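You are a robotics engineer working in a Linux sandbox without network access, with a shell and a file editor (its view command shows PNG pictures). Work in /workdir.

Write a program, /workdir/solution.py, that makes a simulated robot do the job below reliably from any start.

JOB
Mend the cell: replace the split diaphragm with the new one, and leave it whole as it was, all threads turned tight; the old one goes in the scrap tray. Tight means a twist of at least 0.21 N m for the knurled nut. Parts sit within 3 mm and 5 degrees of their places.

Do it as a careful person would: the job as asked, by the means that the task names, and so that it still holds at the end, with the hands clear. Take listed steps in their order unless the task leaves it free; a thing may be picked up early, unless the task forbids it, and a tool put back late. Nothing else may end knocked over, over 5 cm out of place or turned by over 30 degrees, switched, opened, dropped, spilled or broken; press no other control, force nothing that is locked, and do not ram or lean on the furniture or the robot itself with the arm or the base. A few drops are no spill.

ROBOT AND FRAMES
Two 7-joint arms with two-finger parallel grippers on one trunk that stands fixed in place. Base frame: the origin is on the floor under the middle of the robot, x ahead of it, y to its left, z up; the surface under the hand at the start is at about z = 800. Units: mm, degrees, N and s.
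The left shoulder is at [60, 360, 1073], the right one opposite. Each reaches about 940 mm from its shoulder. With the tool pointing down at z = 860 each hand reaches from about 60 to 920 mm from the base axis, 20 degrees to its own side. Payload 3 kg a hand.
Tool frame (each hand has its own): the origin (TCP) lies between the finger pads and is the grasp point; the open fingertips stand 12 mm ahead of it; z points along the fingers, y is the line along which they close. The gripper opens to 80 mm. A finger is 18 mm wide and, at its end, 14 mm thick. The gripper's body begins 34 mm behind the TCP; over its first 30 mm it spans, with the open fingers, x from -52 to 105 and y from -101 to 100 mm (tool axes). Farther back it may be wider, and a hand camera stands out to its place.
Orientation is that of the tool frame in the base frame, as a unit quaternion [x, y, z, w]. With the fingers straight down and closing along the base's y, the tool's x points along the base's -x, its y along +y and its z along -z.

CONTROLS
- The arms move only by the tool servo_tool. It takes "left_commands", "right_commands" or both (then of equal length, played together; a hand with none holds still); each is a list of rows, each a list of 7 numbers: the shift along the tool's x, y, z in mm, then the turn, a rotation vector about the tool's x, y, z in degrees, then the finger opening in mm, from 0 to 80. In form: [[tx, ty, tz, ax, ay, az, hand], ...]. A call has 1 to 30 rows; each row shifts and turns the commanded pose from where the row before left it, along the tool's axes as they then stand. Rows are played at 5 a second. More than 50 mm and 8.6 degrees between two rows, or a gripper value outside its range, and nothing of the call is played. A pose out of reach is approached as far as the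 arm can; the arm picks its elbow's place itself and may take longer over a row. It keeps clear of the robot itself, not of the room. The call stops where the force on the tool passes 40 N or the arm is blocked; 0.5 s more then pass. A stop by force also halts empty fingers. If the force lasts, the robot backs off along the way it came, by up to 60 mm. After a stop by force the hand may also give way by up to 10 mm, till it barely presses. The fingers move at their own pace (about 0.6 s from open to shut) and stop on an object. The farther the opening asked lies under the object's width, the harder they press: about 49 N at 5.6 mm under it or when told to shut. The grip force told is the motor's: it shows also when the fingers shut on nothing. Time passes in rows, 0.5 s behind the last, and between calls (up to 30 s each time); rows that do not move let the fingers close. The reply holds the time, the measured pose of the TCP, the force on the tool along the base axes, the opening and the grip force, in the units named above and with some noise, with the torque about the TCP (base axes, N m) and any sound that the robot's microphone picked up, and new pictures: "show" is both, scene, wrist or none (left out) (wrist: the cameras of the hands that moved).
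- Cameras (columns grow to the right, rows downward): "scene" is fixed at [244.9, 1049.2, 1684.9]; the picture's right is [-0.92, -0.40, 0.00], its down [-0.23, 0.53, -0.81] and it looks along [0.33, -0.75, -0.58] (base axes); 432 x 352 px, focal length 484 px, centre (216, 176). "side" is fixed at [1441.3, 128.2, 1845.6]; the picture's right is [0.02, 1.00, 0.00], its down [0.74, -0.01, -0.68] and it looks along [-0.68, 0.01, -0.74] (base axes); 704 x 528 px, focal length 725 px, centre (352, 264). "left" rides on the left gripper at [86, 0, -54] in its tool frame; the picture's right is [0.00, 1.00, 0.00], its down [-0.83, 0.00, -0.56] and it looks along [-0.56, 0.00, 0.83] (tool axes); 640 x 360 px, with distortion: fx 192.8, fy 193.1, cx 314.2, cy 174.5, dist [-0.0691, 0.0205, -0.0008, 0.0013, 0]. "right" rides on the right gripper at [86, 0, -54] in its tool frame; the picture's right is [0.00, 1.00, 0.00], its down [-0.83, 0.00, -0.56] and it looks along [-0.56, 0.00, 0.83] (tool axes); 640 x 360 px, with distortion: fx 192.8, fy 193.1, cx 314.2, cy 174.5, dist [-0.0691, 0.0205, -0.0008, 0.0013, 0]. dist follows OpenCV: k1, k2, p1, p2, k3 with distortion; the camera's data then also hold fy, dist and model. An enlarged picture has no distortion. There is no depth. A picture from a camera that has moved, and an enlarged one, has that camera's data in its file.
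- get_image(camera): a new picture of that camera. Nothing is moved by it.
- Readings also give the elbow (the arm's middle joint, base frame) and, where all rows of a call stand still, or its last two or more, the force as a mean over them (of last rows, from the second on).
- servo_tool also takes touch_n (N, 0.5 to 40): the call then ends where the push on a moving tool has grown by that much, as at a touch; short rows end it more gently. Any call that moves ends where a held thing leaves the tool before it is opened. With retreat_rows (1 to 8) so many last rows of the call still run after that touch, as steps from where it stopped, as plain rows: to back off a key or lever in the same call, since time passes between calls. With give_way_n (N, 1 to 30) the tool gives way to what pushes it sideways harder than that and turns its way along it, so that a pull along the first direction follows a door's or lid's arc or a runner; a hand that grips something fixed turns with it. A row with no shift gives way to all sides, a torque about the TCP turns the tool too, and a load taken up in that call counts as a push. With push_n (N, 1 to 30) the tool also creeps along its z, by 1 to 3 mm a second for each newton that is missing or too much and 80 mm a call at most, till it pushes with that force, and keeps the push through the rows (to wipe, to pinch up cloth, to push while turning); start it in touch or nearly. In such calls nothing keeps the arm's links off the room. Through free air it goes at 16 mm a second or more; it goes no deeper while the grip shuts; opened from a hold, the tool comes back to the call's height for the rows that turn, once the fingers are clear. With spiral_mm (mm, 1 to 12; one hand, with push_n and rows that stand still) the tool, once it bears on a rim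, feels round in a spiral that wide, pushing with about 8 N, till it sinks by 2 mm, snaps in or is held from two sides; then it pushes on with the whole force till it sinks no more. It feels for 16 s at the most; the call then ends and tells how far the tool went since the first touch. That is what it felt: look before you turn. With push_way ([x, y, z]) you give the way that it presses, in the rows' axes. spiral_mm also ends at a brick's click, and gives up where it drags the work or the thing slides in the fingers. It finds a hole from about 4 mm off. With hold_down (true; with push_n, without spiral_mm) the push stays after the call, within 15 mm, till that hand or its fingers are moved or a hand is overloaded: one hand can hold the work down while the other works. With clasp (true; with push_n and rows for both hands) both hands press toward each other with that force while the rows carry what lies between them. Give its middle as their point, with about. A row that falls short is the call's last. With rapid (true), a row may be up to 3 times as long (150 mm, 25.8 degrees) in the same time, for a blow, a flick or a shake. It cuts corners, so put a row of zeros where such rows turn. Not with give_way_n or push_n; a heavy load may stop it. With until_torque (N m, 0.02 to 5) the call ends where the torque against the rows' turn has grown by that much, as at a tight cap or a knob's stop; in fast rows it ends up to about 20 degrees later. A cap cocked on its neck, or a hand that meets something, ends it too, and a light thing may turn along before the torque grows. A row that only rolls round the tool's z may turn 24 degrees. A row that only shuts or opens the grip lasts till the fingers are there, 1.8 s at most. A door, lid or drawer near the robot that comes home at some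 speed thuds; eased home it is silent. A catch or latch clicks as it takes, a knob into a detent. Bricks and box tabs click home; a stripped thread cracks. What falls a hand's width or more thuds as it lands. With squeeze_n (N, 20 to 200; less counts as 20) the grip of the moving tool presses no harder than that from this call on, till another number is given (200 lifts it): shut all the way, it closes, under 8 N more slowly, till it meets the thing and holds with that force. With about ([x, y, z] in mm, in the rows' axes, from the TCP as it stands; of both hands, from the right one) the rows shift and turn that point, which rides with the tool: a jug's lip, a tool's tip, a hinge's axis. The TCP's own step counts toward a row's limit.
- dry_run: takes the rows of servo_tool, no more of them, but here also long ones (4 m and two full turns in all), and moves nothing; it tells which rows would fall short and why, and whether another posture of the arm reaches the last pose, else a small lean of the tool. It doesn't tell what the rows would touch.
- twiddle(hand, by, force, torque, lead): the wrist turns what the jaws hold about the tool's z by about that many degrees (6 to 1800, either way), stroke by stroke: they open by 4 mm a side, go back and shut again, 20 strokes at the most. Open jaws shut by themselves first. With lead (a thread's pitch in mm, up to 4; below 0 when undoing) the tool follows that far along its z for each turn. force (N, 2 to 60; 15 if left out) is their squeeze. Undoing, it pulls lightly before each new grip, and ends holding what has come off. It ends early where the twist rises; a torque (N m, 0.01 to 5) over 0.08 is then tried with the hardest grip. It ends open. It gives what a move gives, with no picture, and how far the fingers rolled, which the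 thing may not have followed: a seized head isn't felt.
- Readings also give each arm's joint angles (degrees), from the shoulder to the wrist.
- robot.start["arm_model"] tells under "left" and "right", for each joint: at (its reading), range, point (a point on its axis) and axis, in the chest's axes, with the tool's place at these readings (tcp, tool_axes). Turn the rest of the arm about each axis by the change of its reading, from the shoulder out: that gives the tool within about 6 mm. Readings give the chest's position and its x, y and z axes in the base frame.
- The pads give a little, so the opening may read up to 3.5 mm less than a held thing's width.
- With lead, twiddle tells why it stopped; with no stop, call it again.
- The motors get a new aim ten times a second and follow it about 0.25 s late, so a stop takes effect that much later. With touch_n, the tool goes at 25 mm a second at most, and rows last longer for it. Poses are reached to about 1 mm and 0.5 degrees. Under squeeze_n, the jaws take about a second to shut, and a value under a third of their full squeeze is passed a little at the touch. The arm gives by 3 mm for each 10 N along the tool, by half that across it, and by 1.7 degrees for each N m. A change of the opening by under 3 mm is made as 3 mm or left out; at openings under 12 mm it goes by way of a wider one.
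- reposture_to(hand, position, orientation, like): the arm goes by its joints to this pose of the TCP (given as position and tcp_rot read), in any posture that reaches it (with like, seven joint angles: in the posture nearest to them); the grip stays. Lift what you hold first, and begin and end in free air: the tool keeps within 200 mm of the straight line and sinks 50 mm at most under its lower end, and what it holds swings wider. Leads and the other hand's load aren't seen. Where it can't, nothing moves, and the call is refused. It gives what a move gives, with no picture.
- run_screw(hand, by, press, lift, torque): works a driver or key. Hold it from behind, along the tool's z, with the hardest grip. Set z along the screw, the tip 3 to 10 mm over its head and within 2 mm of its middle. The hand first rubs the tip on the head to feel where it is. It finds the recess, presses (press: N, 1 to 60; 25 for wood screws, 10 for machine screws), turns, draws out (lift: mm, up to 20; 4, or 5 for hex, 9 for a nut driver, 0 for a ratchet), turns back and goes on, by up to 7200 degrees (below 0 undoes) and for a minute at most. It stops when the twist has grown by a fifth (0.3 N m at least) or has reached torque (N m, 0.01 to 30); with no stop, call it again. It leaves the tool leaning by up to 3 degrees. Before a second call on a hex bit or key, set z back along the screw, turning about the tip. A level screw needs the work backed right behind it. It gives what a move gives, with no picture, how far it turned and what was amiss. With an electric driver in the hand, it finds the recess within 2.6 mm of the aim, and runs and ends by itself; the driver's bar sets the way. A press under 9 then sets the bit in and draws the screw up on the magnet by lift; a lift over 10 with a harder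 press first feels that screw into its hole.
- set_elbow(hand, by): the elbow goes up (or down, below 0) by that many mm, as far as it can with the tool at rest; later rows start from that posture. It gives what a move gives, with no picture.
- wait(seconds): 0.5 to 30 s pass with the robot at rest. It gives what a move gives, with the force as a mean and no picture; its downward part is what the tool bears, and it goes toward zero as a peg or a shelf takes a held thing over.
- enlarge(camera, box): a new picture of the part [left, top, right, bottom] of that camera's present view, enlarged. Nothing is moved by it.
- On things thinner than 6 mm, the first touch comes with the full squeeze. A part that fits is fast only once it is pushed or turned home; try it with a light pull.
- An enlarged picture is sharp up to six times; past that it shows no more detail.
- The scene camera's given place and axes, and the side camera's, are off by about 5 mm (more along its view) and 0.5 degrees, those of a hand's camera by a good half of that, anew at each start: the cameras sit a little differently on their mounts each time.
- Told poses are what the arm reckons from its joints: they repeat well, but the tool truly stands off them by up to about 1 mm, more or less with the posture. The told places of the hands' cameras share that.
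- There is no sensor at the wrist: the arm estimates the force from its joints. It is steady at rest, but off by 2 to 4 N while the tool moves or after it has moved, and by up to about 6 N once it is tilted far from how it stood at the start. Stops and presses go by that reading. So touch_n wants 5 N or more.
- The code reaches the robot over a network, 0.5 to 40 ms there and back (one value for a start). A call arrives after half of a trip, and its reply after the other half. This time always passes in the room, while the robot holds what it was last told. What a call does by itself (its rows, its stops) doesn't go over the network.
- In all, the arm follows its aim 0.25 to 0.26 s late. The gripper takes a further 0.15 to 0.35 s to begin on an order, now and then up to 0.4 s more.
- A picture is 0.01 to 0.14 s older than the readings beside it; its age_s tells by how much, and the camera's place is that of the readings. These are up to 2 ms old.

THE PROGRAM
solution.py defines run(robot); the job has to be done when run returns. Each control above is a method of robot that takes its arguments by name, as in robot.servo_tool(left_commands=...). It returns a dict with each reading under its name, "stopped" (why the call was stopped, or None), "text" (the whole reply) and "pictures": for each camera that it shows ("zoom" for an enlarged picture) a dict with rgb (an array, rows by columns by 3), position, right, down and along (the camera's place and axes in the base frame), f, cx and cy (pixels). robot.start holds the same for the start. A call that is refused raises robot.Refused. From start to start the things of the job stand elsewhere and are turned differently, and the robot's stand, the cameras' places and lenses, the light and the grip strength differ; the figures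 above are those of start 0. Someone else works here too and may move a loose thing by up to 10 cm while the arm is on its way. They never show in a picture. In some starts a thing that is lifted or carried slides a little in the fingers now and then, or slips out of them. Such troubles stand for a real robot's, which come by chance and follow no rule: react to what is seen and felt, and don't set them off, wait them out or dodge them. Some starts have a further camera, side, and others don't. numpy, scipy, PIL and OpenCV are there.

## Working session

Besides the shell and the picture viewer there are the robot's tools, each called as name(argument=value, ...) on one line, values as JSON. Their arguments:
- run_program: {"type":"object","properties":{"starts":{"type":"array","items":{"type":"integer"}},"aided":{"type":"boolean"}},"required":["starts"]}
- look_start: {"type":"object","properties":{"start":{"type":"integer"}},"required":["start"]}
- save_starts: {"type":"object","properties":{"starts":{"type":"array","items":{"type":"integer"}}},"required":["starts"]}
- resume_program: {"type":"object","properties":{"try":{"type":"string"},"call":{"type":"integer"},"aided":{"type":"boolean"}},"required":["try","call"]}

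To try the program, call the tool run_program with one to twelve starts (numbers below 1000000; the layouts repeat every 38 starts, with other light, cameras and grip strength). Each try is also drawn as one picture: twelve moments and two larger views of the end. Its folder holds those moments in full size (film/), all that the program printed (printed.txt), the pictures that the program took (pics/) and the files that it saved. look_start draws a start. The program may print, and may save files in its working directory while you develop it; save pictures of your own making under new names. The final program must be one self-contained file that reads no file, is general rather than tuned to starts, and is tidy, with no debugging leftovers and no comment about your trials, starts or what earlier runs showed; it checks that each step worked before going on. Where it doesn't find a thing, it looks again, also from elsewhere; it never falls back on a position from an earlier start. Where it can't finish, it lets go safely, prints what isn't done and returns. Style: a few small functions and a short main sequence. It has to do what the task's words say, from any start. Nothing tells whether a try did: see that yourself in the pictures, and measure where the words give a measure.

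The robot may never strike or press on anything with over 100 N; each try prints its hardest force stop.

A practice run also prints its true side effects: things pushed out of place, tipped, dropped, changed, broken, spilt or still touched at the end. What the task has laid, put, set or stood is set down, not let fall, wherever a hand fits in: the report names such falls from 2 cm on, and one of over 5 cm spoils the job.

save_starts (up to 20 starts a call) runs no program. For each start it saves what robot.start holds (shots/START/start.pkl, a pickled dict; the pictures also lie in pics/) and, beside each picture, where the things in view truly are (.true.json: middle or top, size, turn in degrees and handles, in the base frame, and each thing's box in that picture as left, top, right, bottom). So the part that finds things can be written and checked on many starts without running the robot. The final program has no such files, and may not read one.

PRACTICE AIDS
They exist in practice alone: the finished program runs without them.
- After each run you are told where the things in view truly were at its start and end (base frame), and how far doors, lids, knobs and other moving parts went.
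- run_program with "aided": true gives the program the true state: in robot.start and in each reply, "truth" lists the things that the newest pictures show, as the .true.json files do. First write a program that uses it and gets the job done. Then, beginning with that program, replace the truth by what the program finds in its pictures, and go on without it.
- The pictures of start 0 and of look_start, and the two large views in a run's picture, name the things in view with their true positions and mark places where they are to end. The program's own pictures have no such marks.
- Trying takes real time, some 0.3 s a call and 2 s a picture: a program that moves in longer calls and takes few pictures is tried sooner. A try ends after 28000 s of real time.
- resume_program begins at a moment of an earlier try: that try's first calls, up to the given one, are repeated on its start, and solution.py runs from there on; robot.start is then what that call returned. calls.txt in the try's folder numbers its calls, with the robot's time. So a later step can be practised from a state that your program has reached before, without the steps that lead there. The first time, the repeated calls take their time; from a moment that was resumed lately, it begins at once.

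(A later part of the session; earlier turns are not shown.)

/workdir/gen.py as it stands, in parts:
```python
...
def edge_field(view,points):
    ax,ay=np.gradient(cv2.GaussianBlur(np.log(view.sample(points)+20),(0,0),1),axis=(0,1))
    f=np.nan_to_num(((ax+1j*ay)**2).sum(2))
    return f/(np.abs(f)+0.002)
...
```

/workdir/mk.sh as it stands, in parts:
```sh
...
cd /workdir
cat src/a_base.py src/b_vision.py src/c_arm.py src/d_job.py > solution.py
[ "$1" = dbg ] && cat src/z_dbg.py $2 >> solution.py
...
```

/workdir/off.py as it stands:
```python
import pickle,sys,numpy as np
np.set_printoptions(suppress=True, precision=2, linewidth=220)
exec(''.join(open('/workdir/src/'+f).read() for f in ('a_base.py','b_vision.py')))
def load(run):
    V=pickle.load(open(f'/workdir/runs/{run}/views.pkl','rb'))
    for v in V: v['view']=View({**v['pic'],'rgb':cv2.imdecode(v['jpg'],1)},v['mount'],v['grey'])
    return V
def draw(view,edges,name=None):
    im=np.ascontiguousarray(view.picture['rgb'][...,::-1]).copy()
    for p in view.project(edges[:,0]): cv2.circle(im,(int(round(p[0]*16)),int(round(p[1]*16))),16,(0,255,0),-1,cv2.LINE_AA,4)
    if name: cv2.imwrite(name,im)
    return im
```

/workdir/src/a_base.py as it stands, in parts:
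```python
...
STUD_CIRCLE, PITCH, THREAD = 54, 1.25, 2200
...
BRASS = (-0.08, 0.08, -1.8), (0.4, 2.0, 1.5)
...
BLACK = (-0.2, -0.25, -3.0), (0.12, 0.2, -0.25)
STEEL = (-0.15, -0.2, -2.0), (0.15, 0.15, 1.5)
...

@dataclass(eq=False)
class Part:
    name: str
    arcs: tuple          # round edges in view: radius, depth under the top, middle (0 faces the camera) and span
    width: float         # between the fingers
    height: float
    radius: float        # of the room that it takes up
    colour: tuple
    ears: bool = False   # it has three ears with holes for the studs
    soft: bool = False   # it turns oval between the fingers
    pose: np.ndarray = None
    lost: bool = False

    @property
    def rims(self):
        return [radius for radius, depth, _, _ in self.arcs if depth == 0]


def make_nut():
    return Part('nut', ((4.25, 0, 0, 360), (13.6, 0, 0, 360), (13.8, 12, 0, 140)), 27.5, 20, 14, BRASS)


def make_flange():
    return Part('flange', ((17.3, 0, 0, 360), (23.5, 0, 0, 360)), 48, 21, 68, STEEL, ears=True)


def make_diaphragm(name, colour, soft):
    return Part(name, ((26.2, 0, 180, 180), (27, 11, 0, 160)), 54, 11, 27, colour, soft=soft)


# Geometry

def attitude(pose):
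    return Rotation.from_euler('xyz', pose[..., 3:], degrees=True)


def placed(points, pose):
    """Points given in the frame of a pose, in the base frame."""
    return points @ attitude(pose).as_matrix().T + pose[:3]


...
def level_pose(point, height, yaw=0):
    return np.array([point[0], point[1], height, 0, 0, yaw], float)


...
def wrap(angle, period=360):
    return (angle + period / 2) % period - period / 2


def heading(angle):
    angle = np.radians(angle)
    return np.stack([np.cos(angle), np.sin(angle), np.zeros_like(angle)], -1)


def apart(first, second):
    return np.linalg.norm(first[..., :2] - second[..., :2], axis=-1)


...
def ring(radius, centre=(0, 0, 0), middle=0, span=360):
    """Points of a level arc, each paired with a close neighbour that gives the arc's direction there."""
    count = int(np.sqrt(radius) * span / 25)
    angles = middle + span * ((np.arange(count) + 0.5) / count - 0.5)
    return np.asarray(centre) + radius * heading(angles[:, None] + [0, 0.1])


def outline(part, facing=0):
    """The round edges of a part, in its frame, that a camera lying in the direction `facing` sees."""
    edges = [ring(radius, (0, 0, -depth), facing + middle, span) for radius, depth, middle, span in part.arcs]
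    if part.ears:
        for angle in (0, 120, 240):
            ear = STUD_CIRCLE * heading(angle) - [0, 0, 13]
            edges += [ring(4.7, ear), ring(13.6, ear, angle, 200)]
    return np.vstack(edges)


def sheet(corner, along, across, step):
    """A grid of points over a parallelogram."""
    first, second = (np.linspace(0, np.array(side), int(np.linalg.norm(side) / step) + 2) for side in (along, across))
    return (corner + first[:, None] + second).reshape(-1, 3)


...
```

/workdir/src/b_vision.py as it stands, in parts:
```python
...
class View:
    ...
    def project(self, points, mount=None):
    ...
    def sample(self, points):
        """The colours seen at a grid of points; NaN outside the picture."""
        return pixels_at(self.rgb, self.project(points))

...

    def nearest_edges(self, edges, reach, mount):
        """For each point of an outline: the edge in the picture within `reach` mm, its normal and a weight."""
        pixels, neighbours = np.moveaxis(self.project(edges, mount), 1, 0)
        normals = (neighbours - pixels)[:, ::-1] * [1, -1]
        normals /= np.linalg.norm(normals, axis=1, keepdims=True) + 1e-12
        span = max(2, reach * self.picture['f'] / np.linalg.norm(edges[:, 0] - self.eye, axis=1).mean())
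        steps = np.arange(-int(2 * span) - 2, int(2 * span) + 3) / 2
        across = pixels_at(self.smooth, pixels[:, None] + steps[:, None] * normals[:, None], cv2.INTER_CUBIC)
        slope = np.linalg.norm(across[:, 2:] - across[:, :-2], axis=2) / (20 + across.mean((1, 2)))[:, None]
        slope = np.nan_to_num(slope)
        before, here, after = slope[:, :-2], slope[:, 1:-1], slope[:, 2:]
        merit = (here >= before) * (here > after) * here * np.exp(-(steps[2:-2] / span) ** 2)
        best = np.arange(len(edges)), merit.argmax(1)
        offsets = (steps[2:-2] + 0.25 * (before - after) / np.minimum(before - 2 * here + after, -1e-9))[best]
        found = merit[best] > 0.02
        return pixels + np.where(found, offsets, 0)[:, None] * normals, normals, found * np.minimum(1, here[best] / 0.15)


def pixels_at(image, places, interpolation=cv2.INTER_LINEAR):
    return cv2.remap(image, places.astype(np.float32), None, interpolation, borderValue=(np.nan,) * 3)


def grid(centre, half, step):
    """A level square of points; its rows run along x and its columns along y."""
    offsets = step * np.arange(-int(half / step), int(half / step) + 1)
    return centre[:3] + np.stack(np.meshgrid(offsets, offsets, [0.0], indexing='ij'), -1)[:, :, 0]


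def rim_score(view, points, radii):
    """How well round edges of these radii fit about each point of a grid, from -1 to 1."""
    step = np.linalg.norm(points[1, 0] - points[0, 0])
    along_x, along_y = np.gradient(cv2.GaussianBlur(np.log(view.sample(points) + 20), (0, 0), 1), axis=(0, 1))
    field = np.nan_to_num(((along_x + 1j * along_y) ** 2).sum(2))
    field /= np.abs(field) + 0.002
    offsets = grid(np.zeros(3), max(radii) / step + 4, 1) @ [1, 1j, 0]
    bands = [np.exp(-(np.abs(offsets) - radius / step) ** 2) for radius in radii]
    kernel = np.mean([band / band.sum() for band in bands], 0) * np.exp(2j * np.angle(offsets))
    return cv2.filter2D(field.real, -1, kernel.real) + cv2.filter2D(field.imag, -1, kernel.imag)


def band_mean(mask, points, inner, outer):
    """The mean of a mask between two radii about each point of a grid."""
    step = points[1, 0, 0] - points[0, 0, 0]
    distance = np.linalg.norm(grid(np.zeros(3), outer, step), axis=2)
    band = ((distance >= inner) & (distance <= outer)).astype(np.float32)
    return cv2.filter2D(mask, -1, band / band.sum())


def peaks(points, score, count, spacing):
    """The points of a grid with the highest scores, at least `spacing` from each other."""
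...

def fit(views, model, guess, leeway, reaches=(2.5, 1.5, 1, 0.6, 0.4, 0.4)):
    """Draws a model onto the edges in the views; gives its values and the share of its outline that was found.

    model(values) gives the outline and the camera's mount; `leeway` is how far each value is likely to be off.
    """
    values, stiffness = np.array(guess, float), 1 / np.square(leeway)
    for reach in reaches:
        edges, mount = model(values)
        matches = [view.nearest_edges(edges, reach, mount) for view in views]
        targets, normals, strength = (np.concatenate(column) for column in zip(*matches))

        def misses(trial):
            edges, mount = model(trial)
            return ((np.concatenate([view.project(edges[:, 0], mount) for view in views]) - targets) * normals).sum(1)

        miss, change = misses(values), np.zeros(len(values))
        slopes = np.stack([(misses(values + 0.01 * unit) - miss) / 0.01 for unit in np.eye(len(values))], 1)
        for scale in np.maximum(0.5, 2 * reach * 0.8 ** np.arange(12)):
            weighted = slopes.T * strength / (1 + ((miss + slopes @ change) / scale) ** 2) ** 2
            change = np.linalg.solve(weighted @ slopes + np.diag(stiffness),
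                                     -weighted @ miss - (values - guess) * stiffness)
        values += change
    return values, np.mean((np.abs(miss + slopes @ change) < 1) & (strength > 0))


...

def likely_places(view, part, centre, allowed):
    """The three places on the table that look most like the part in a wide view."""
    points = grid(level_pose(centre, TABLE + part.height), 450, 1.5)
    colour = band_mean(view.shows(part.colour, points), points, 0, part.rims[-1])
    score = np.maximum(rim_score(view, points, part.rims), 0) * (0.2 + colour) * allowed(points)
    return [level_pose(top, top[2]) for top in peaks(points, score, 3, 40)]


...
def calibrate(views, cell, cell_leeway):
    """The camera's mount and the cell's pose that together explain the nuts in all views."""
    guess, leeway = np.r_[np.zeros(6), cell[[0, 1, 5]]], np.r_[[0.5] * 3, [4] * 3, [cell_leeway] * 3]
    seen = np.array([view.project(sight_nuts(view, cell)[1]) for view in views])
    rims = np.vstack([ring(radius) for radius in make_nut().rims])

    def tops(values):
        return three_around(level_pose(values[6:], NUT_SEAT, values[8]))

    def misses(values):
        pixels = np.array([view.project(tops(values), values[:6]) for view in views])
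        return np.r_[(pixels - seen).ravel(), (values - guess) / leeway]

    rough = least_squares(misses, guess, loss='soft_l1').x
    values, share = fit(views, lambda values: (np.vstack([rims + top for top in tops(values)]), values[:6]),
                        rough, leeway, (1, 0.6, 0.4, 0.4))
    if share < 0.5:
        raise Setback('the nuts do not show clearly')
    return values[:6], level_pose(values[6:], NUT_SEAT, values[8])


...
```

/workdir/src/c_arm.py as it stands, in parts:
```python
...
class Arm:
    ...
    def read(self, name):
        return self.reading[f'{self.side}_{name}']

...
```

View /tmp/m.png

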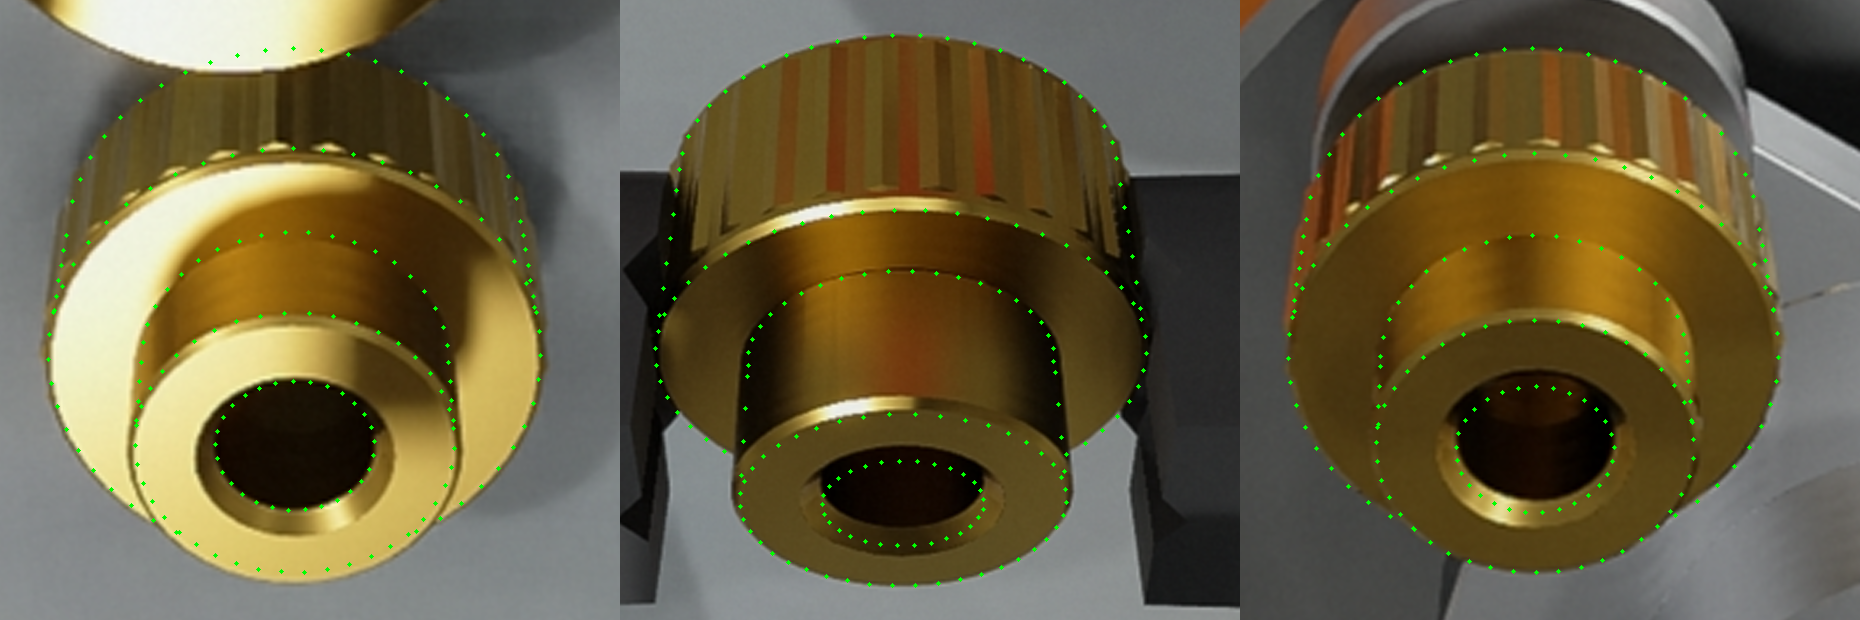

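```bash
cd /workdir && python3 - <<'E'
import re
a=open('src/a_base.py').read()
i,j=a.index('@dataclass'),a.index('# Geometry')
a=a[:i]+'''@dataclass(eq=False)
class Part:
    name: str
    walls: tuple         # round walls: radius and depth under the top at their upper and at their lower end
    width: float         # between the fingers
    height: float
    radius: float        # of the room that it takes up
    colour: tuple
    ears: bool = False   # it has three ears with holes for the studs
    soft: bool = False   # it turns oval between the fingers
    pose: np.ndarray = None
    lost: bool = False

    @property
    def rims(self):
        return [radius for radius, depth, _, _ in self.walls if depth == 0]


def make_nut():
    walls = (4.25, 0, 4.25, 19), (4.25, 19, 5.25, 20), (13.6, 0, 13.8, 12), (9, 12, 8.7, 20)
    return Part('nut', walls, 27.5, 20, 14, BRASS)


def make_flange():
    return Part('flange', ((17.3, 0, 17.3, 21), (23.5, 0, 24, 13)), 48, 21, 68, STEEL, ears=True)


def make_diaphragm(name, colour):
    return Part(name, ((26.2, 0, 27, 11), (24, 3, 24, 11)), 54, 11, 27, colour, soft=True)


'''+a[j:]
i,j=a.index('def outline'),a.index('def sheet')
a=a[:i]+'''def round_edges(part):
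    """The edges of a part's walls, in its frame."""
    corners = np.unique(np.reshape(part.walls, (-1, 2)), axis=0)
    return np.vstack([ring(radius, (0, 0, -depth)) for radius, depth in corners])


def ear_edges():
    ears = [(STUD_CIRCLE * heading(angle) - [0, 0, 13], angle) for angle in (0, 120, 240)]
    return np.vstack([np.vstack([ring(4.7, ear), ring(13.6, ear, angle, 200)]) for ear, angle in ears])


def outline(part, pose, eye):
    """The edges and flanks of a part's walls, in its frame, that an eye sees when the part has this pose."""
    eye, walls, lines = (eye - pose[:3]) @ attitude(pose).as_matrix(), np.array(part.walls), [round_edges(part)]
    for wall in walls[walls[:, 2] < 0.9 * np.hypot(*eye[:2])]:
        shares = np.linspace(0.15, 0.85, int(wall[3] - wall[1]) // 2)[:, None, None] + [[0], [0.01]]
        radii, depths = (wall[k] + shares * (wall[k + 2] - wall[k]) for k in (0, 1))
        for side in np.array([1, -1]) * np.arccos(wall[2] / np.hypot(*eye[:2])):
            lines.append(radii * heading(np.degrees(np.arctan2(eye[1], eye[0]) + side)) - depths * [0, 0, 1])
    lines = np.vstack(lines)
    rays = np.linspace(lines[:, 0], lines[:, 0] + (eye - lines[:, 0]) * part.width / np.linalg.norm(eye), 25)[1:]
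    radius, depth = np.hypot(rays[..., :1], rays[..., 1:2]), -rays[..., 2:]
    walls_outside = (radius < walls[:, ::2].min(1)) & (depth > walls[:, 1]) & (depth <= walls[:, 3])
    return lines[~(walls_outside.sum(2) % 2).any(0)]


def middle_of(part, pose):
    return placed(np.array([0, 0, -part.height / 2]), pose)


def tipped(part, middle, tilt, yaw):
    """The pose of a part about this middle whose top is tipped towards its -x side."""
    pose = np.r_[middle[:3], 0, -tilt, yaw]
    return np.r_[2 * pose[:3] - middle_of(part, pose), pose[3:]]


def tilt_of(pose):
    """The tilt of a part, and the yaw at which `tipped` gives it."""
    x, y, z = attitude(pose).as_matrix()[:, 2]
    return np.degrees([np.arctan2(np.hypot(x, y), z), np.arctan2(-y, -x)])


'''+a[j:]
open('src/a_base.py','w').write(a)

b=open('src/b_vision.py').read()
i,j=b.index('def rim_score'),b.index('def band_mean')
b=b[:i]+'''def edge_field(view, points):
    """The edges on a grid as complex numbers: their angle is twice that of the slope, their size up to 1."""
    along_x, along_y = np.gradient(cv2.GaussianBlur(np.log(view.sample(points) + 20), (0, 0), 1), axis=(0, 1))
    field = np.nan_to_num(((along_x + 1j * along_y) ** 2).sum(2))
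    return field / (np.abs(field) + 0.002)


def correlate(field, kernel):
    return cv2.filter2D(field.real, -1, kernel.real) + cv2.filter2D(field.imag, -1, kernel.imag)


def rim_score(view, points, radii):
    """How well round edges of these radii fit about each point of a grid, from -1 to 1."""
    step = points[1, 0, 0] - points[0, 0, 0]
    offsets = grid(np.zeros(3), max(radii) / step + 4, 1) @ [1, 1j, 0]
    bands = [np.exp(-(np.abs(offsets) - radius / step) ** 2) for radius in radii]
    kernel = np.mean([band / band.sum() for band in bands], 0) * np.exp(2j * np.angle(offsets))
    return correlate(edge_field(view, points), kernel)


def match(view, part, guess, half, oval, step=0.6):
    """Slides a part's outline about a guess: the best score within `half` of it, and the pose that has it."""
    middle = middle_of(part, guess)
    edges = placed(outline(part, guess, view.eye) * [1, oval, 1], guess) - view.eye
    edges = (view.eye + edges * (middle[2] - view.eye[2]) / edges[..., 2:] - middle) / step
    cells = np.round(edges[:, 0, :2]).astype(int)
    size = np.abs(cells).max() + 2
    kernel = np.zeros((2 * size + 1,) * 2, complex)
    np.add.at(kernel, tuple(cells.T + size), -np.exp(2j * np.angle((edges[:, 1] - edges[:, 0]) @ [1, 1j, 0])))
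    points = grid(middle, half + size * step, step)
    score = cv2.GaussianBlur(correlate(edge_field(view, points), kernel / np.sqrt(len(cells))), (0, 0), 0.8)
    score[apart(points, middle) > half] = -np.inf
    return score.max(), guess + np.r_[peaks(points, score, 1, 1)[0] - middle, 0, 0, 0]


'''+b[j:]
i,j=b.index('def fit('),b.index('def likely_places')
b=b[:i]+'''def fit(views, model, guess, leeway, reaches=(1, 0.6, 0.4, 0.4)):
    """Draws a model onto the edges in the views; gives its values and the share of its outline that was found.

    model(values) gives its outline for each view and the camera's mount; `leeway` is how far each value may be off.
    """
    values, stiffness = np.array(guess, float), 1 / np.square(leeway)
    for reach in reaches:
        outlines, mount = model(values)
        matches = [view.nearest_edges(edges, reach, mount) for view, edges in zip(views, outlines)]
        targets, normals, strength = (np.concatenate(column) for column in zip(*matches))

        def misses(trial):
            outlines, mount = model(trial)
            pixels = np.concatenate([view.project(edges[:, 0], mount) for view, edges in zip(views, outlines)])
            return ((pixels - targets) * normals).sum(1)

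        miss, change = misses(values), np.zeros(len(values))
        slopes = np.stack([(misses(values + 0.01 * unit) - miss) / 0.01 for unit in np.eye(len(values))], 1)
        for scale in np.maximum(0.5, 2 * reach * 0.8 ** np.arange(12)):
            weighted = slopes.T * strength / (1 + ((miss + slopes @ change) / scale) ** 2) ** 2
            change = np.linalg.solve(weighted @ slopes + np.diag(stiffness),
                                     -weighted @ miss - (values - guess) * stiffness)
        values += change
    return values, np.mean((np.abs(miss + slopes @ change) < 1) & (strength > 0))


def turn_ears(view, pose, near):
    """The flange's pose turned onto its three holes: of the three ways that look alike, the one closest to `near`."""
    turns = near - pose[5] + np.arange(-60, 60, 1.5)
    poses = (attitude(pose) * Rotation.from_euler('z', turns[:, None], degrees=True)).as_euler('xyz', degrees=True)
    points = placed(grid(np.array([0, 0, -13]), 75, 0.5), pose)
    score = cv2.dilate(rim_score(view, points, (4.7, 13.6)), np.ones((5, 5)))
    holes = np.round(STUD_CIRCLE * heading(turns[:, None] + [0, 120, 240]) / 0.5).astype(int) + len(points) // 2
    return np.r_[pose[:3], poses[score[holes[..., 0], holes[..., 1]].sum(1).argmax()]]


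def refine(views, part, pose, tilt, oval):
    """Fits a part's outline to the first view and then to all; gives the pose and each point's agreement with them."""
    def model(values):
        return [placed(edges, values) for edges in outlines], views[0].mount

    for used, reaches in ((views[:1], (2, 1.2, 0.7)), (views, (2, 1, 0.6, 0.4, 0.4))):
        outlines = [outline(part, pose, view.eye) * [1, oval, 1] for view in used]
        outlines = [np.vstack([edges, ear_edges()]) if part.ears else edges for edges in outlines]
        pose, _ = fit(used, model, pose, (3, 3, 3, tilt, tilt, 3 if part.ears else 0.01), reaches)
    return pose, np.concatenate([view.agreement(edges) for view, edges in zip(views, model(pose)[0])])


def sight(views, part, guesses, half, tilt=1, oval=1):
    """The pose of a part that lies within `half` of one of the guesses, or None if the views don't show it there."""
    results = []
    for first in (views, views[::-1])[:len(views)]:
        matches = sorted((match(first[0], part, guess, half, oval) for guess in guesses), key=lambda result: -result[0])
        for _, pose in matches[:12]:
            pose = turn_ears(first[0], pose, guesses[0][5]) if part.ears else pose
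            results.append(refine(first, part, pose, tilt, oval))
    pose, agreement = max(results, key=lambda result: result[1].sum() / np.sqrt(len(result[1])))
    return pose if agreement.mean() > 0.5 else None


def tumbled(part, place, heights):
    """Guesses at all the ways in which a part may lie about a place, with its middle at one of the heights."""
    tilts = (0, 12, 25, 40) + ((56, 72, 90, 108, 130, 155, 180) if not part.ears else ())
    return [tipped(part, level_pose(place, height), tilt, place[5] + yaw) for height in heights for tilt in tilts
            for yaw in np.arange(0, 360, 360 / int(1 + 28 * np.sin(np.radians(tilt))))]


'''+b[j:]
b=b.replace('''    values, share = fit(views, lambda values: (np.vstack([rims + top for top in tops(values)]), values[:6]),
                        rough, leeway, (1, 0.6, 0.4, 0.4))
''','''    def model(values):
        return [np.vstack([rims + top for top in tops(values)])] * len(views), values[:6]

    values, share = fit(views, model, least_squares(misses, guess, loss='soft_l1').x, leeway)
''').replace("    rough = least_squares(misses, guess, loss='soft_l1').x\n","")
b=b.replace('''    def nearest_edges(self, edges, reach, mount):
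        """For each point of an outline: the edge in the picture within `reach` mm, its normal and a weight."""
        pixels, neighbours = np.moveaxis(self.project(edges, mount), 1, 0)
        normals = (neighbours - pixels)[:, ::-1] * [1, -1]
        normals /= np.linalg.norm(normals, axis=1, keepdims=True) + 1e-12
''','''    def normals(self, edges, mount=None):
        """The pixels of an outline, and its normals there."""
        pixels, neighbours = np.moveaxis(self.project(edges, mount), 1, 0)
        normals = (neighbours - pixels)[:, ::-1] * [1, -1]
        return pixels, normals / (np.linalg.norm(normals, axis=1, keepdims=True) + 1e-12)

    def agreement(self, edges):
        """For each point of an outline: 1 where the picture has an edge along it, -1 where one runs across it."""
        pixels, normals = self.normals(edges)
        ways = np.stack([normals, normals[:, ::-1] * [1, -1]])
        ahead, behind = (np.log(pixels_at(self.smooth, pixels + sign * ways) + 20) for sign in (1, -1))
        along, across = np.nan_to_num(((ahead - behind) ** 2).sum(2))
        return (along - across) / (along + across + 0.004)

    def nearest_edges(self, edges, reach, mount):
        """For each point of an outline: the edge in the picture within `reach` mm, its normal and a weight."""
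        pixels, normals = self.normals(edges, mount)
''')
b=b.replace("""    step = points[1, 0, 0] - points[0, 0, 0]
    offsets = grid(np.zeros(3), max(radii)""","""    step = np.linalg.norm(points[1, 0] - points[0, 0])
    offsets = grid(np.zeros(3), max(radii)""")
open('src/b_vision.py','w').write(b)
E
cat > reg.py <<'E'
exec(open('/workdir/off.py').read())
import glob,time,os,collections
def mk(name): return {'nut':make_nut(),'flange':make_flange()}.get(name) or make_diaphragm(name,BLACK)
_refine=refine; R=[]
def refine(*a):
    r=_refine(*a); R.append(r); return r
rows=[]
for run in sorted(glob.glob('runs/01[68]_*')):
    run=os.path.basename(run)
    for v in load(run):
        for name,near,a,k,r,best in v['sights']:
            half=a[0]; heights=k.get('heights',a[1] if len(a)>1 else (0,))
            if len(heights)>3: continue
            part=mk(name); R.clear(); t0=time.time()
            p=sight([v['view']],part,[level_pose(near,near[2]+h,near[5]) for h in heights],half,k.get('tilt',1),k.get('oval',1))
            q,ag=max(R,key=lambda r:r[1].sum()/np.sqrt(len(r[1])))
            kind='hand' if k.get('tilt')==6 else 'search' if k.get('tilt')==3 else 'confirm'
            d=q-best[0]; d[5]=wrap(d[5])
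            rows.append((name,kind,r is not None,ag.mean(),best[1],d,run,v['n'],q,time.time()-t0))
pickle.dump(rows,open('/tmp/reg.pkl','wb'))
G=collections.defaultdict(list)
for r in rows: G[r[:3]].append(r)
for k in sorted(G):
    g=G[k]; ag=np.array([r[3] for r in g]); D=np.abs([r[5] for r in g])
    print(k,len(g),'agree',np.percentile(ag,[0,5,50,95,100]),'|d| 50%',np.median(D,0),'95%',np.percentile(D,95,axis=0),'%.2fs'%np.mean([r[-1] for r in g]))
for r in rows:
    if (r[2] and (r[3]<0.6 or np.abs(r[5][:3]).max()>1.0)) or (not r[2] and r[3]>0.5): print(r[6],r[7],r[:3],'ag %.2f q %.2f'%r[3:5],r[5],r[8])
E
time python3 reg.py
```

```text
('flange', 'confirm', True) 63 agree [0.56 0.59 0.74 0.83 0.85] |d| 50% [0.03 0.02 0.02 0.04 0.02 0.01] 95% [0.05 0.06 0.06 0.11 0.06 0.05] 0.06s
('flange', 'hand', True) 31 agree [0.43 0.54 0.71 0.76 0.77] |d| 50% [0.03 0.02 0.01 0.02 0.01 0.01] 95% [0.06 0.07 0.03 0.15 0.05 0.1 ] 0.18s
('flange', 'search', True) 1 agree [0.86 0.86 0.86 0.86 0.86] |d| 50% [0.12 0.06 0.3  0.1  0.04 0.03] 95% [0.12 0.06 0.3  0.1  0.04 0.03] 0.11s
('new diaphragm', 'confirm', False) 5 agree [-0.02  0.02  0.22  0.54  0.61] |d| 50% [8.59 0.84 0.57 0.25 0.23 0.  ] 95% [13.59  3.96  1.37  0.44  0.43  0.  ] 0.02s
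('new diaphragm', 'confirm', True) 45 agree [0.36 0.55 0.82 0.92 0.93] |d| 50% [0.07 0.05 0.31 0.19 0.42 0.  ] 95% [4.54 0.92 2.56 0.75 0.91 0.  ] 0.02s
('new diaphragm', 'hand', True) 24 agree [0.32 0.42 0.69 0.83 0.89] |d| 50% [0.09 0.06 0.06 0.06 0.23 0.  ] 95% [3.95 1.77 3.37 2.51 3.54 0.  ] 0.07s
('new diaphragm', 'search', False) 1 agree [0.29 0.29 0.29 0.29 0.29] |d| 50% [0.34 0.   0.35 1.39 2.42 0.  ] 95% [0.34 0.   0.35 1.39 2.42 0.  ] 0.04s
('new diaphragm', 'search', True) 20 agree [0.23 0.51 0.93 0.94 0.94] |d| 50% [1.18 0.54 1.77 0.54 0.95 0.  ] 95% [5.47 2.96 6.7  1.9  1.97 0.  ] 0.04s
('nut', 'confirm', False) 2 agree [0.5  0.51 0.58 0.66 0.67] |d| 50% [1.17 0.51 1.95 0.53 0.35 0.  ] 95% [2.19 0.85 3.58 0.55 0.39 0.  ] 0.03s
('nut', 'confirm', True) 182 agree [0.5  0.79 0.86 0.91 0.95] |d| 50% [0.04 0.02 0.05 0.07 0.05 0.  ] 95% [0.18 0.14 0.26 0.31 0.2  0.  ] 0.04s
('nut', 'hand', True) 94 agree [0.45 0.77 0.83 0.87 0.88] |d| 50% [0.05 0.03 0.05 0.03 0.05 0.  ] 95% [0.2  0.18 0.16 0.14 0.15 0.  ] 0.07s
('nut', 'search', False) 72 agree [0.14 0.2  0.32 0.43 0.64] |d| 50% [2.7  1.68 1.24 1.36 1.78 0.  ] 95% [13.43  8.64  8.51  4.48  4.75  0.  ] 0.04s
('nut', 'search', True) 6 agree [0.28 0.38 0.8  0.87 0.88] |d| 50% [1.4  1.03 1.87 0.47 0.51 0.  ] 95% [2.92 3.4  3.39 1.31 1.17 0.  ] 0.04s
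('split diaphragm', 'confirm', True) 42 agree [0.68 0.74 0.79 0.88 0.89] |d| 50% [0.64 0.8  1.19 0.33 0.29 0.  ] 95% [1.85 2.25 2.62 1.32 0.52 0.  ] 0.02s
('split diaphragm', 'hand', True) 16 agree [0.7  0.7  0.73 0.78 0.79] |d| 50% [0.02 0.03 0.03 0.04 0.06 0.  ] 95% [0.14 0.12 0.14 0.08 0.16 0.  ] 0.07s
016_start1 26 ('new diaphragm', 'search', True) ag 0.93 q 0.83 [ 0.35 -0.3  -1.28 -0.94 -1.02  0.  ] [595.74 -93.99 809.69  -0.71  -0.86  -2.36]
016_start1 168 ('flange', 'confirm', True) ag 0.59 q 0.80 [ 0.03 -0.03 -0.01  0.05  0.09  0.02] [648.39  34.07 878.99  -0.02   0.23  -2.57]
016_start1 184 ('split diaphragm', 'confirm', True) ag 0.76 q 0.84 [-1.36 -2.16  2.37  0.49 -0.16  0.  ] [646.8   32.32 860.15   0.29   0.11  -2.36]
016_start1 219 ('new diaphragm', 'confirm', True) ag 0.71 q 0.74 [-2.2   0.29  2.35  0.29 -0.17  0.  ] [646.56  34.16 859.88   0.39   0.18  -5.05]
016_start1 236 ('flange', 'confirm', True) ag 0.58 q 0.81 [ 0.05 -0.   -0.02  0.    0.06  0.01] [648.27  33.63 879.04  -0.07   0.24  -2.34]
016_start10 26 ('new diaphragm', 'search', True) ag 0.86 q 0.81 [-4.55  1.38  4.73 -0.47  0.11  0.  ] [762.04 -12.55 816.4   -0.09   1.53   2.5 ]
016_start10 182 ('split diaphragm', 'confirm', True) ag 0.78 q 0.81 [-1.21 -2.15  2.34  0.41 -0.29  0.  ] [648.91  64.87 860.14   0.12  -0.01   2.5 ]
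016_start10 217 ('new diaphragm', 'confirm', True) ag 0.83 q 0.77 [-0.41  0.94  1.45 -0.56  0.94  0.  ] [650.27  67.43 859.3   -0.5    1.28 -56.27]
016_start13 26 ('new diaphragm', 'search', True) ag 0.92 q 0.96 [-3.34  2.16  2.49 -1.17 -1.93  0.  ] [822.9  -96.85 814.07  -0.52  -0.8   -1.03]
016_start13 182 ('split diaphragm', 'confirm', True) ag 0.77 q 0.86 [-1.24 -2.15  2.33  0.45 -0.36 -0.  ] [696.06 101.09 860.59   0.04  -0.07  -1.03]
016_start13 232 ('new diaphragm', 'hand', True) ag 0.61 q 0.59 [-4.57  1.99  3.88 -0.37  3.01  0.  ] [697.46 103.22 897.3    1.18   0.84  -4.07]
016_start13 257 ('new diaphragm', 'confirm', True) ag 0.72 q 0.87 [-2.46  0.17  2.16 -0.05 -0.33 -0.  ] [695.02 103.3  859.93   0.04   0.13  -4.03]
016_start2 223 ('new diaphragm', 'confirm', True) ag 0.64 q 0.59 [ 3.05  1.23 -1.96  0.2   1.77  0.  ] [758.39 223.52 859.02   0.15   1.66   6.84]
016_start2 226 ('new diaphragm', 'confirm', False) ag 0.61 q 0.54 [ 0.27  0.73  0.18  0.16  0.45 -0.  ] [757.65 223.45 859.51   0.22   0.88   6.84]
016_start2 239 ('new diaphragm', 'hand', True) ag 0.32 q 0.86 [-0.42  0.01  0.43 -2.87 -4.18 -0.  ] [757.27 222.61 896.33  -1.4    3.11   6.72]
016_start20 26 ('new diaphragm', 'search', True) ag 0.90 q 0.87 [ 1.68 -1.65 -5.69 -2.93 -2.79 -0.  ] [684.95 108.63 810.99  -0.43  -0.37   2.6 ]
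016_start20 201 ('new diaphragm', 'confirm', True) ag 0.59 q 0.62 [-1.7  -1.89  2.89 -0.93 -0.78 -0.  ] [681.3  103.76 817.61  -0.88  -1.19   2.6 ]
016_start9 26 ('new diaphragm', 'search', True) ag 0.94 q 0.87 [-3.17  2.52  5.06  1.31  1.19 -0.  ] [ 782.75 -135.86  815.97    1.65    1.54   -2.95]
016_start9 229 ('split diaphragm', 'confirm', True) ag 0.76 q 0.86 [-1.64 -2.2   2.3   0.4  -0.28  0.  ] [748.39  42.49 860.27  -0.01   0.08  -2.95]
016_start9 294 ('new diaphragm', 'confirm', True) ag 0.70 q 0.78 [-2.32  0.04  1.82  0.12 -0.58  0.  ] [748.13  44.95 859.52   0.28  -0.21  -0.54]
018_start45 26 ('new diaphragm', 'search', True) ag 0.93 q 0.94 [-5.44  2.94  6.59  0.19  0.41 -0.  ] [860.15 153.73 817.56   0.91   1.43   7.15]
018_start45 166 ('flange', 'confirm', True) ag 0.56 q 0.79 [ 0.01  0.01 -0.01 -0.06  0.02 -0.04] [782.39 293.86 879.63  -0.16  -0.11   7.  ]
018_start45 231 ('flange', 'confirm', True) ag 0.56 q 0.80 [-0.    0.02  0.01 -0.06 -0.02 -0.  ] [782.26 293.77 879.66  -0.14   0.06   6.9 ]
018_start46 26 ('new diaphragm', 'search', True) ag 0.53 q 0.71 [-1.01 -0.23  0.23  0.77 -1.83 -0.  ] [758.47  78.43 811.6    1.25   0.    -0.44]
018_start46 166 ('flange', 'confirm', True) ag 0.60 q 0.82 [ 0.03 -0.01 -0.04  0.    0.   -0.01] [641.13 110.02 879.59  -0.38   0.32  -0.75]
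018_start46 182 ('split diaphragm', 'confirm', True) ag 0.78 q 0.84 [-1.42 -2.04  2.27  0.49 -0.4   0.  ] [639.68 107.89 860.35  -0.08  -0.02  -0.44]
018_start46 196 ('split diaphragm', 'confirm', True) ag 0.79 q 0.86 [-1.85 -1.96  2.86  0.23  0.04 -0.  ] [ 621.43 -103.27  813.84   -0.16    0.11   -0.44]
018_start46 209 ('split diaphragm', 'confirm', True) ag 0.82 q 0.86 [-1.94 -2.    2.8   0.03 -0.16 -0.  ] [ 621.63 -103.67  813.72   -0.24   -0.06   -0.44]
018_start46 222 ('split diaphragm', 'confirm', True) ag 0.83 q 0.88 [-0.74 -1.42  1.3   1.33  0.28 -0.  ] [ 622.91 -102.66  812.14    0.93    0.37   -0.44]
018_start46 235 ('split diaphragm', 'confirm', True) ag 0.82 q 0.86 [-1.84 -1.81  2.55  0.35 -0.27 -0.  ] [ 621.94 -103.36  813.72   -0.16   -0.09   -0.44]
018_start47 26 ('new diaphragm', 'search', True) ag 0.90 q 0.91 [ 0.95 -0.81 -1.79 -0.55 -0.95  0.  ] [ 785.21 -140.6   808.72   -0.12   -0.21   -3.19]
018_start47 225 ('split diaphragm', 'confirm', True) ag 0.79 q 0.83 [-1.66 -2.25  2.26  0.49 -0.27  0.  ] [748.25  41.92 860.21   0.15   0.1   -3.19]
018_start47 387 ('nut', 'confirm', True) ag 0.78 q 0.75 [ 1.7  -0.51 -1.99 -0.35 -1.09 -0.  ] [803.31  41.62 886.57   0.18   0.32  -0.  ]
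018_start50 26 ('new diaphragm', 'search', True) ag 0.94 q 0.90 [-2.41  1.84  4.03  0.89  1.24 -0.  ] [664.94 -96.3  815.49   1.38   1.78   2.58]
018_start50 77 ('nut', 'confirm', True) ag 0.78 q 0.83 [-1.7   0.86  2.43 -0.08  1.21 -0.  ] [570.66 218.01 822.72  -0.14   1.36 -27.61]
018_start50 175 ('flange', 'hand', True) ag 0.43 q 0.59 [ 0.01 -0.01  0.    0.01  0.02 -0.01] [613.8  386.25 857.19  -0.18  -0.13  61.86]
018_start50 184 ('split diaphragm', 'confirm', True) ag 0.78 q 0.83 [-1.31 -2.25  2.4   0.53 -0.29  0.  ] [631.14  64.58 860.41   0.05   0.12   2.58]
018_start50 220 ('new diaphragm', 'confirm', True) ag 0.36 q 0.55 [-7.91 -0.56  3.94  0.22  0.33 -0.  ] [631.33  67.12 854.57   0.15   0.51   2.58]
018_start50 227 ('new diaphragm', 'hand', True) ag 0.39 q 0.58 [ 5.39  7.96 -4.42  2.89 -3.64 -0.  ] [639.69  71.39 889.29  -0.37   0.25   2.76]
018_start50 234 ('new diaphragm', 'confirm', True) ag 0.54 q 0.74 [-5.15  0.82  2.61 -0.69 -0.81  0.  ] [630.82  67.13 861.01  -0.79  -0.76   2.76]
018_start50 237 ('new diaphragm', 'confirm', True) ag 0.36 q 0.68 [-4.91  0.44  0.82  0.39 -0.1  -0.  ] [628.8   66.59 860.84   0.26  -0.44   2.76]
018_start50 262 ('flange', 'hand', True) ag 0.52 q 0.64 [-0.01  0.01  0.03  0.02  0.03 -0.  ] [632.85  67.19 914.57   0.22   0.03   2.82]
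018_start57 26 ('new diaphragm', 'search', True) ag 0.93 q 0.93 [ 1.02 -0.64 -1.48 -0.49 -0.64  0.  ] [806.58 -14.68 809.5   -0.2   -0.1    0.85]
018_start57 181 ('split diaphragm', 'confirm', True) ag 0.68 q 0.83 [-1.42 -0.38  1.7   1.52  0.41 -0.  ] [711.07 159.85 859.47   1.36   0.87   0.85]
018_start65 26 ('new diaphragm', 'search', True) ag 0.93 q 0.91 [ 0.93 -0.38 -1.33 -0.38 -0.61 -0.  ] [823.09 -60.15 809.47   0.07  -0.05   2.31]
018_start65 182 ('split diaphragm', 'confirm', True) ag 0.76 q 0.86 [-1.25 -2.28  2.62  0.32  0.04 -0.  ] [732.27  65.63 860.37   0.09   0.1    2.31]
018_start65 215 ('new diaphragm', 'search', True) ag 0.23 q 0.58 [ 6.08 -3.42 -8.92 -0.89  1.09  0.  ] [ 771.61 -421.82  810.27    0.41    1.49    2.31]
018_start67 198 ('split diaphragm', 'confirm', True) ag 0.80 q 0.84 [-0.88 -1.19  1.08  1.13  0.68 -0.  ] [498.94  -0.47 811.75   0.76   0.84 -39.23]
018_start67 211 ('split diaphragm', 'confirm', True) ag 0.80 q 0.91 [-1.85 -1.53  2.23  0.51 -0.18  0.  ] [497.57  -0.3  813.43  -0.05   0.12 -39.23]
018_start67 224 ('split diaphragm', 'confirm', True) ag 0.79 q 0.88 [-1.9  -1.58  2.52  0.3  -0.03  0.  ] [497.58  -0.09 813.31  -0.1    0.18 -39.23]
018_start67 237 ('split diaphragm', 'confirm', True) ag 0.80 q 0.91 [-1.83 -1.45  2.21  0.65 -0.08  0.  ] [497.41   0.01 813.36  -0.06   0.16 -39.23]
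018_start67 250 ('split diaphragm', 'confirm', True) ag 0.80 q 0.93 [-1.85 -1.48  2.12  0.7  -0.22  0.  ] [496.87  -0.36 813.35  -0.06   0.07 -39.23]
018_start70 26 ('new diaphragm', 'search', True) ag 0.94 q 0.93 [-3.92  2.26  5.06  1.41  0.9  -0.  ] [830.39 -61.26 815.94   1.59   1.68   4.36]
018_start70 77 ('nut', 'confirm', True) ag 0.78 q 0.88 [-2.36  0.7   2.88  0.17  0.19  0.  ] [649.78 250.12 823.09  -0.13   0.23 -16.53]
018_start70 268 ('split diaphragm', 'confirm', True) ag 0.79 q 0.81 [ 0.17 -0.4  -1.09  0.35 -0.63 -0.  ] [ 665.48 -134.08  814.52    0.18   -0.19  -69.32]
018_start71 26 ('new diaphragm', 'search', True) ag 0.94 q 0.91 [ 1.34  0.41 -1.76  0.11 -0.96 -0.  ] [768.45 153.08 809.19  -0.17  -0.13  -0.27]
018_start71 183 ('split diaphragm', 'confirm', True) ag 0.77 q 0.84 [-1.34 -2.13  2.26  0.52 -0.32  0.  ] [646.34  57.49 860.42  -0.    -0.19  -0.27]
018_start71 197 ('split diaphragm', 'confirm', True) ag 0.75 q 0.86 [-0.54 -1.38  1.33  1.43 -0.3  -0.  ] [ 626.   -271.88  815.68    1.07   -0.     50.95]
018_start71 225 ('new diaphragm', 'confirm', True) ag 0.61 q 0.87 [-2.41 -0.09  2.25  0.15 -0.52  0.  ] [764.75 152.2  813.53   0.04   0.27  -0.27]
018_start71 239 ('new diaphragm', 'confirm', True) ag 0.68 q 0.80 [-2.57  0.16  2.25 -0.02 -0.55  0.  ] [644.51  59.19 860.15   0.06   0.    -2.84]
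018_start71 256 ('flange', 'confirm', True) ag 0.59 q 0.79 [ 0.03 -0.03 -0.03  0.04  0.04  0.  ] [647.85  59.49 879.17   0.03   0.23  -0.23]
018_start74 26 ('new diaphragm', 'search', True) ag 0.74 q 0.77 [ 2.02  0.44 -2.63 -0.13 -1.35 -0.  ] [775.96  55.71 808.79  -0.    -0.19   4.35]
018_start74 172 ('flange', 'hand', True) ag 0.56 q 0.71 [ 0.03 -0.01 -0.02 -0.05 -0.05 -0.01] [478.91  30.91 849.86   0.84   0.69  17.8 ]
018_start74 180 ('split diaphragm', 'confirm', True) ag 0.72 q 0.81 [-1.47  2.04  2.15 -0.55 -0.48 -0.  ] [657.04  12.14 860.04   0.12  -0.11   4.35]
018_start74 221 ('flange', 'hand', True) ag 0.56 q 0.68 [ 0.03 -0.06 -0.02  0.01  0.03  0.  ] [658.8   11.29 911.34   0.24   0.29   2.13]
018_start74 243 ('nut', 'search', False) ag 0.64 q 0.53 [ 1.17  1.18 -2.3   0.98 -1.73  0.  ] [592.25 249.84 817.21  -0.25  -0.7  -22.44]
018_start74 258 ('nut', 'search', True) ag 0.76 q 0.57 [ 0.04 -0.32  1.84  0.61 -0.61 -0.  ] [593.22 252.57 820.16   2.91   1.53 -22.44]
018_start74 268 ('nut', 'hand', True) ag 0.45 q 0.61 [-0.06 -0.17  0.12  0.07  0.06  0.  ] [711.73  14.88 928.9   -0.01  -0.07  59.06]
018_start74 276 ('nut', 'confirm', False) ag 0.67 q 0.41 [-2.3   0.89 -3.76  0.5   0.31  0.  ] [713.56  13.7  888.93   0.62   0.2    0.  ]
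018_start74 312 ('nut', 'confirm', True) ag 0.50 q 0.56 [-0.12 -0.02  0.15  0.28  0.12  0.  ] [708.63  15.43 886.05   0.53   0.31   0.  ]
018_start75 224 ('nut', 'confirm', True) ag 0.75 q 0.88 [-2.28  1.18  2.92  0.09 -0.03 -0.  ] [590.64  88.17 822.84  -0.03   0.13 -27.19]
018_start75 243 ('split diaphragm', 'confirm', True) ag 0.76 q 0.84 [-1.5  -1.93  2.14  0.6  -0.27  0.  ] [731.22  -4.97 860.28   0.13   0.01  -6.28]
018_start76 26 ('new diaphragm', 'search', True) ag 0.93 q 0.87 [ 0.65 -0.34 -1.26 -0.52 -0.84 -0.  ] [762.82  29.98 809.51  -0.24  -0.31  -3.46]
018_start76 141 ('nut', 'search', True) ag 0.86 q 0.82 [ 2.25  2.63 -2.65  0.25 -0.14 -0.  ] [636.41 299.75 824.87  -1.3    1.    -0.  ]
018_start76 177 ('nut', 'search', True) ag 0.88 q 0.87 [ 3.14  3.65 -3.64  0.33 -0.21 -0.  ] [637.45 300.86 823.91  -0.93   1.04  -0.  ]
018_start76 183 ('nut', 'search', True) ag 0.85 q 0.82 [ 2.1  -1.12 -1.91  0.23 -0.41 -0.  ] [631.04 307.01 825.59   1.14   1.61  -0.  ]
018_start76 201 ('nut', 'search', True) ag 0.28 q 0.59 [ 0.69 -0.07 -0.27  0.69  0.68  0.  ] [827.79 146.4  819.79   1.58   2.1    0.  ]
real	0m35.819s
user	0m34.025s
sys	0m1.797s
```

```bash
cd /workdir && cat > zoom.py <<'E'
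# python3 zoom.py RUN:n ... : close crops with the old pose (green) and the new result (red), general outline
exec(open('/workdir/off.py').read())
def mk(name): return {'nut':make_nut(),'flange':make_flange()}.get(name) or make_diaphragm(name,BLACK)
rows={(r[6],r[7]):r for r in pickle.load(open('/tmp/reg.pkl','rb'))}
ims=[]
for a in sys.argv[1:]:
    run,n=a.split(':'); v=[v for v in load(run) if v['n']==int(n)][0]; view=v['view']
    name,near,aa,k,r,best=v['sights'][0]; part=mk(name)
    cs=[view.project(placed(outline(part,p,view.eye)*[1,k.get('oval',1),1],p)[:,0]) for p in (best[0],rows[run,int(n)][8])]
    lo,hi=cs[0].min(0)-15,cs[0].max(0)+15
    s=620/(hi-lo).max(); M=np.array([[s,0,-s*lo[0]],[0,s,-s*lo[1]]])
    im=cv2.warpAffine(np.ascontiguousarray(view.picture['rgb'][...,::-1]),M,(620,560),flags=cv2.INTER_CUBIC)
    if 'new' in name: im=(255*(im/255)**0.5).astype(np.uint8)
    for c,col in zip(cs,((0,255,0),(0,0,255))):
        for p in c: cv2.circle(im,tuple(np.round((p-lo)*s).astype(int).tolist()),2,col,-1)
    cv2.putText(im,a,(5,20),0,0.6,(0,255,255),2); ims.append(im)
while len(ims)%3: ims.append(ims[0]*0)
cv2.imwrite('/tmp/m.png',np.vstack([np.hstack(ims[i:i+3]) for i in range(0,len(ims),3)]))
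E
python3 zoom.py 018_start46:182 018_start71:239 018_start45:26 018_start50:77 016_start13:232 016_start2:239
```

```text
(no output)
```

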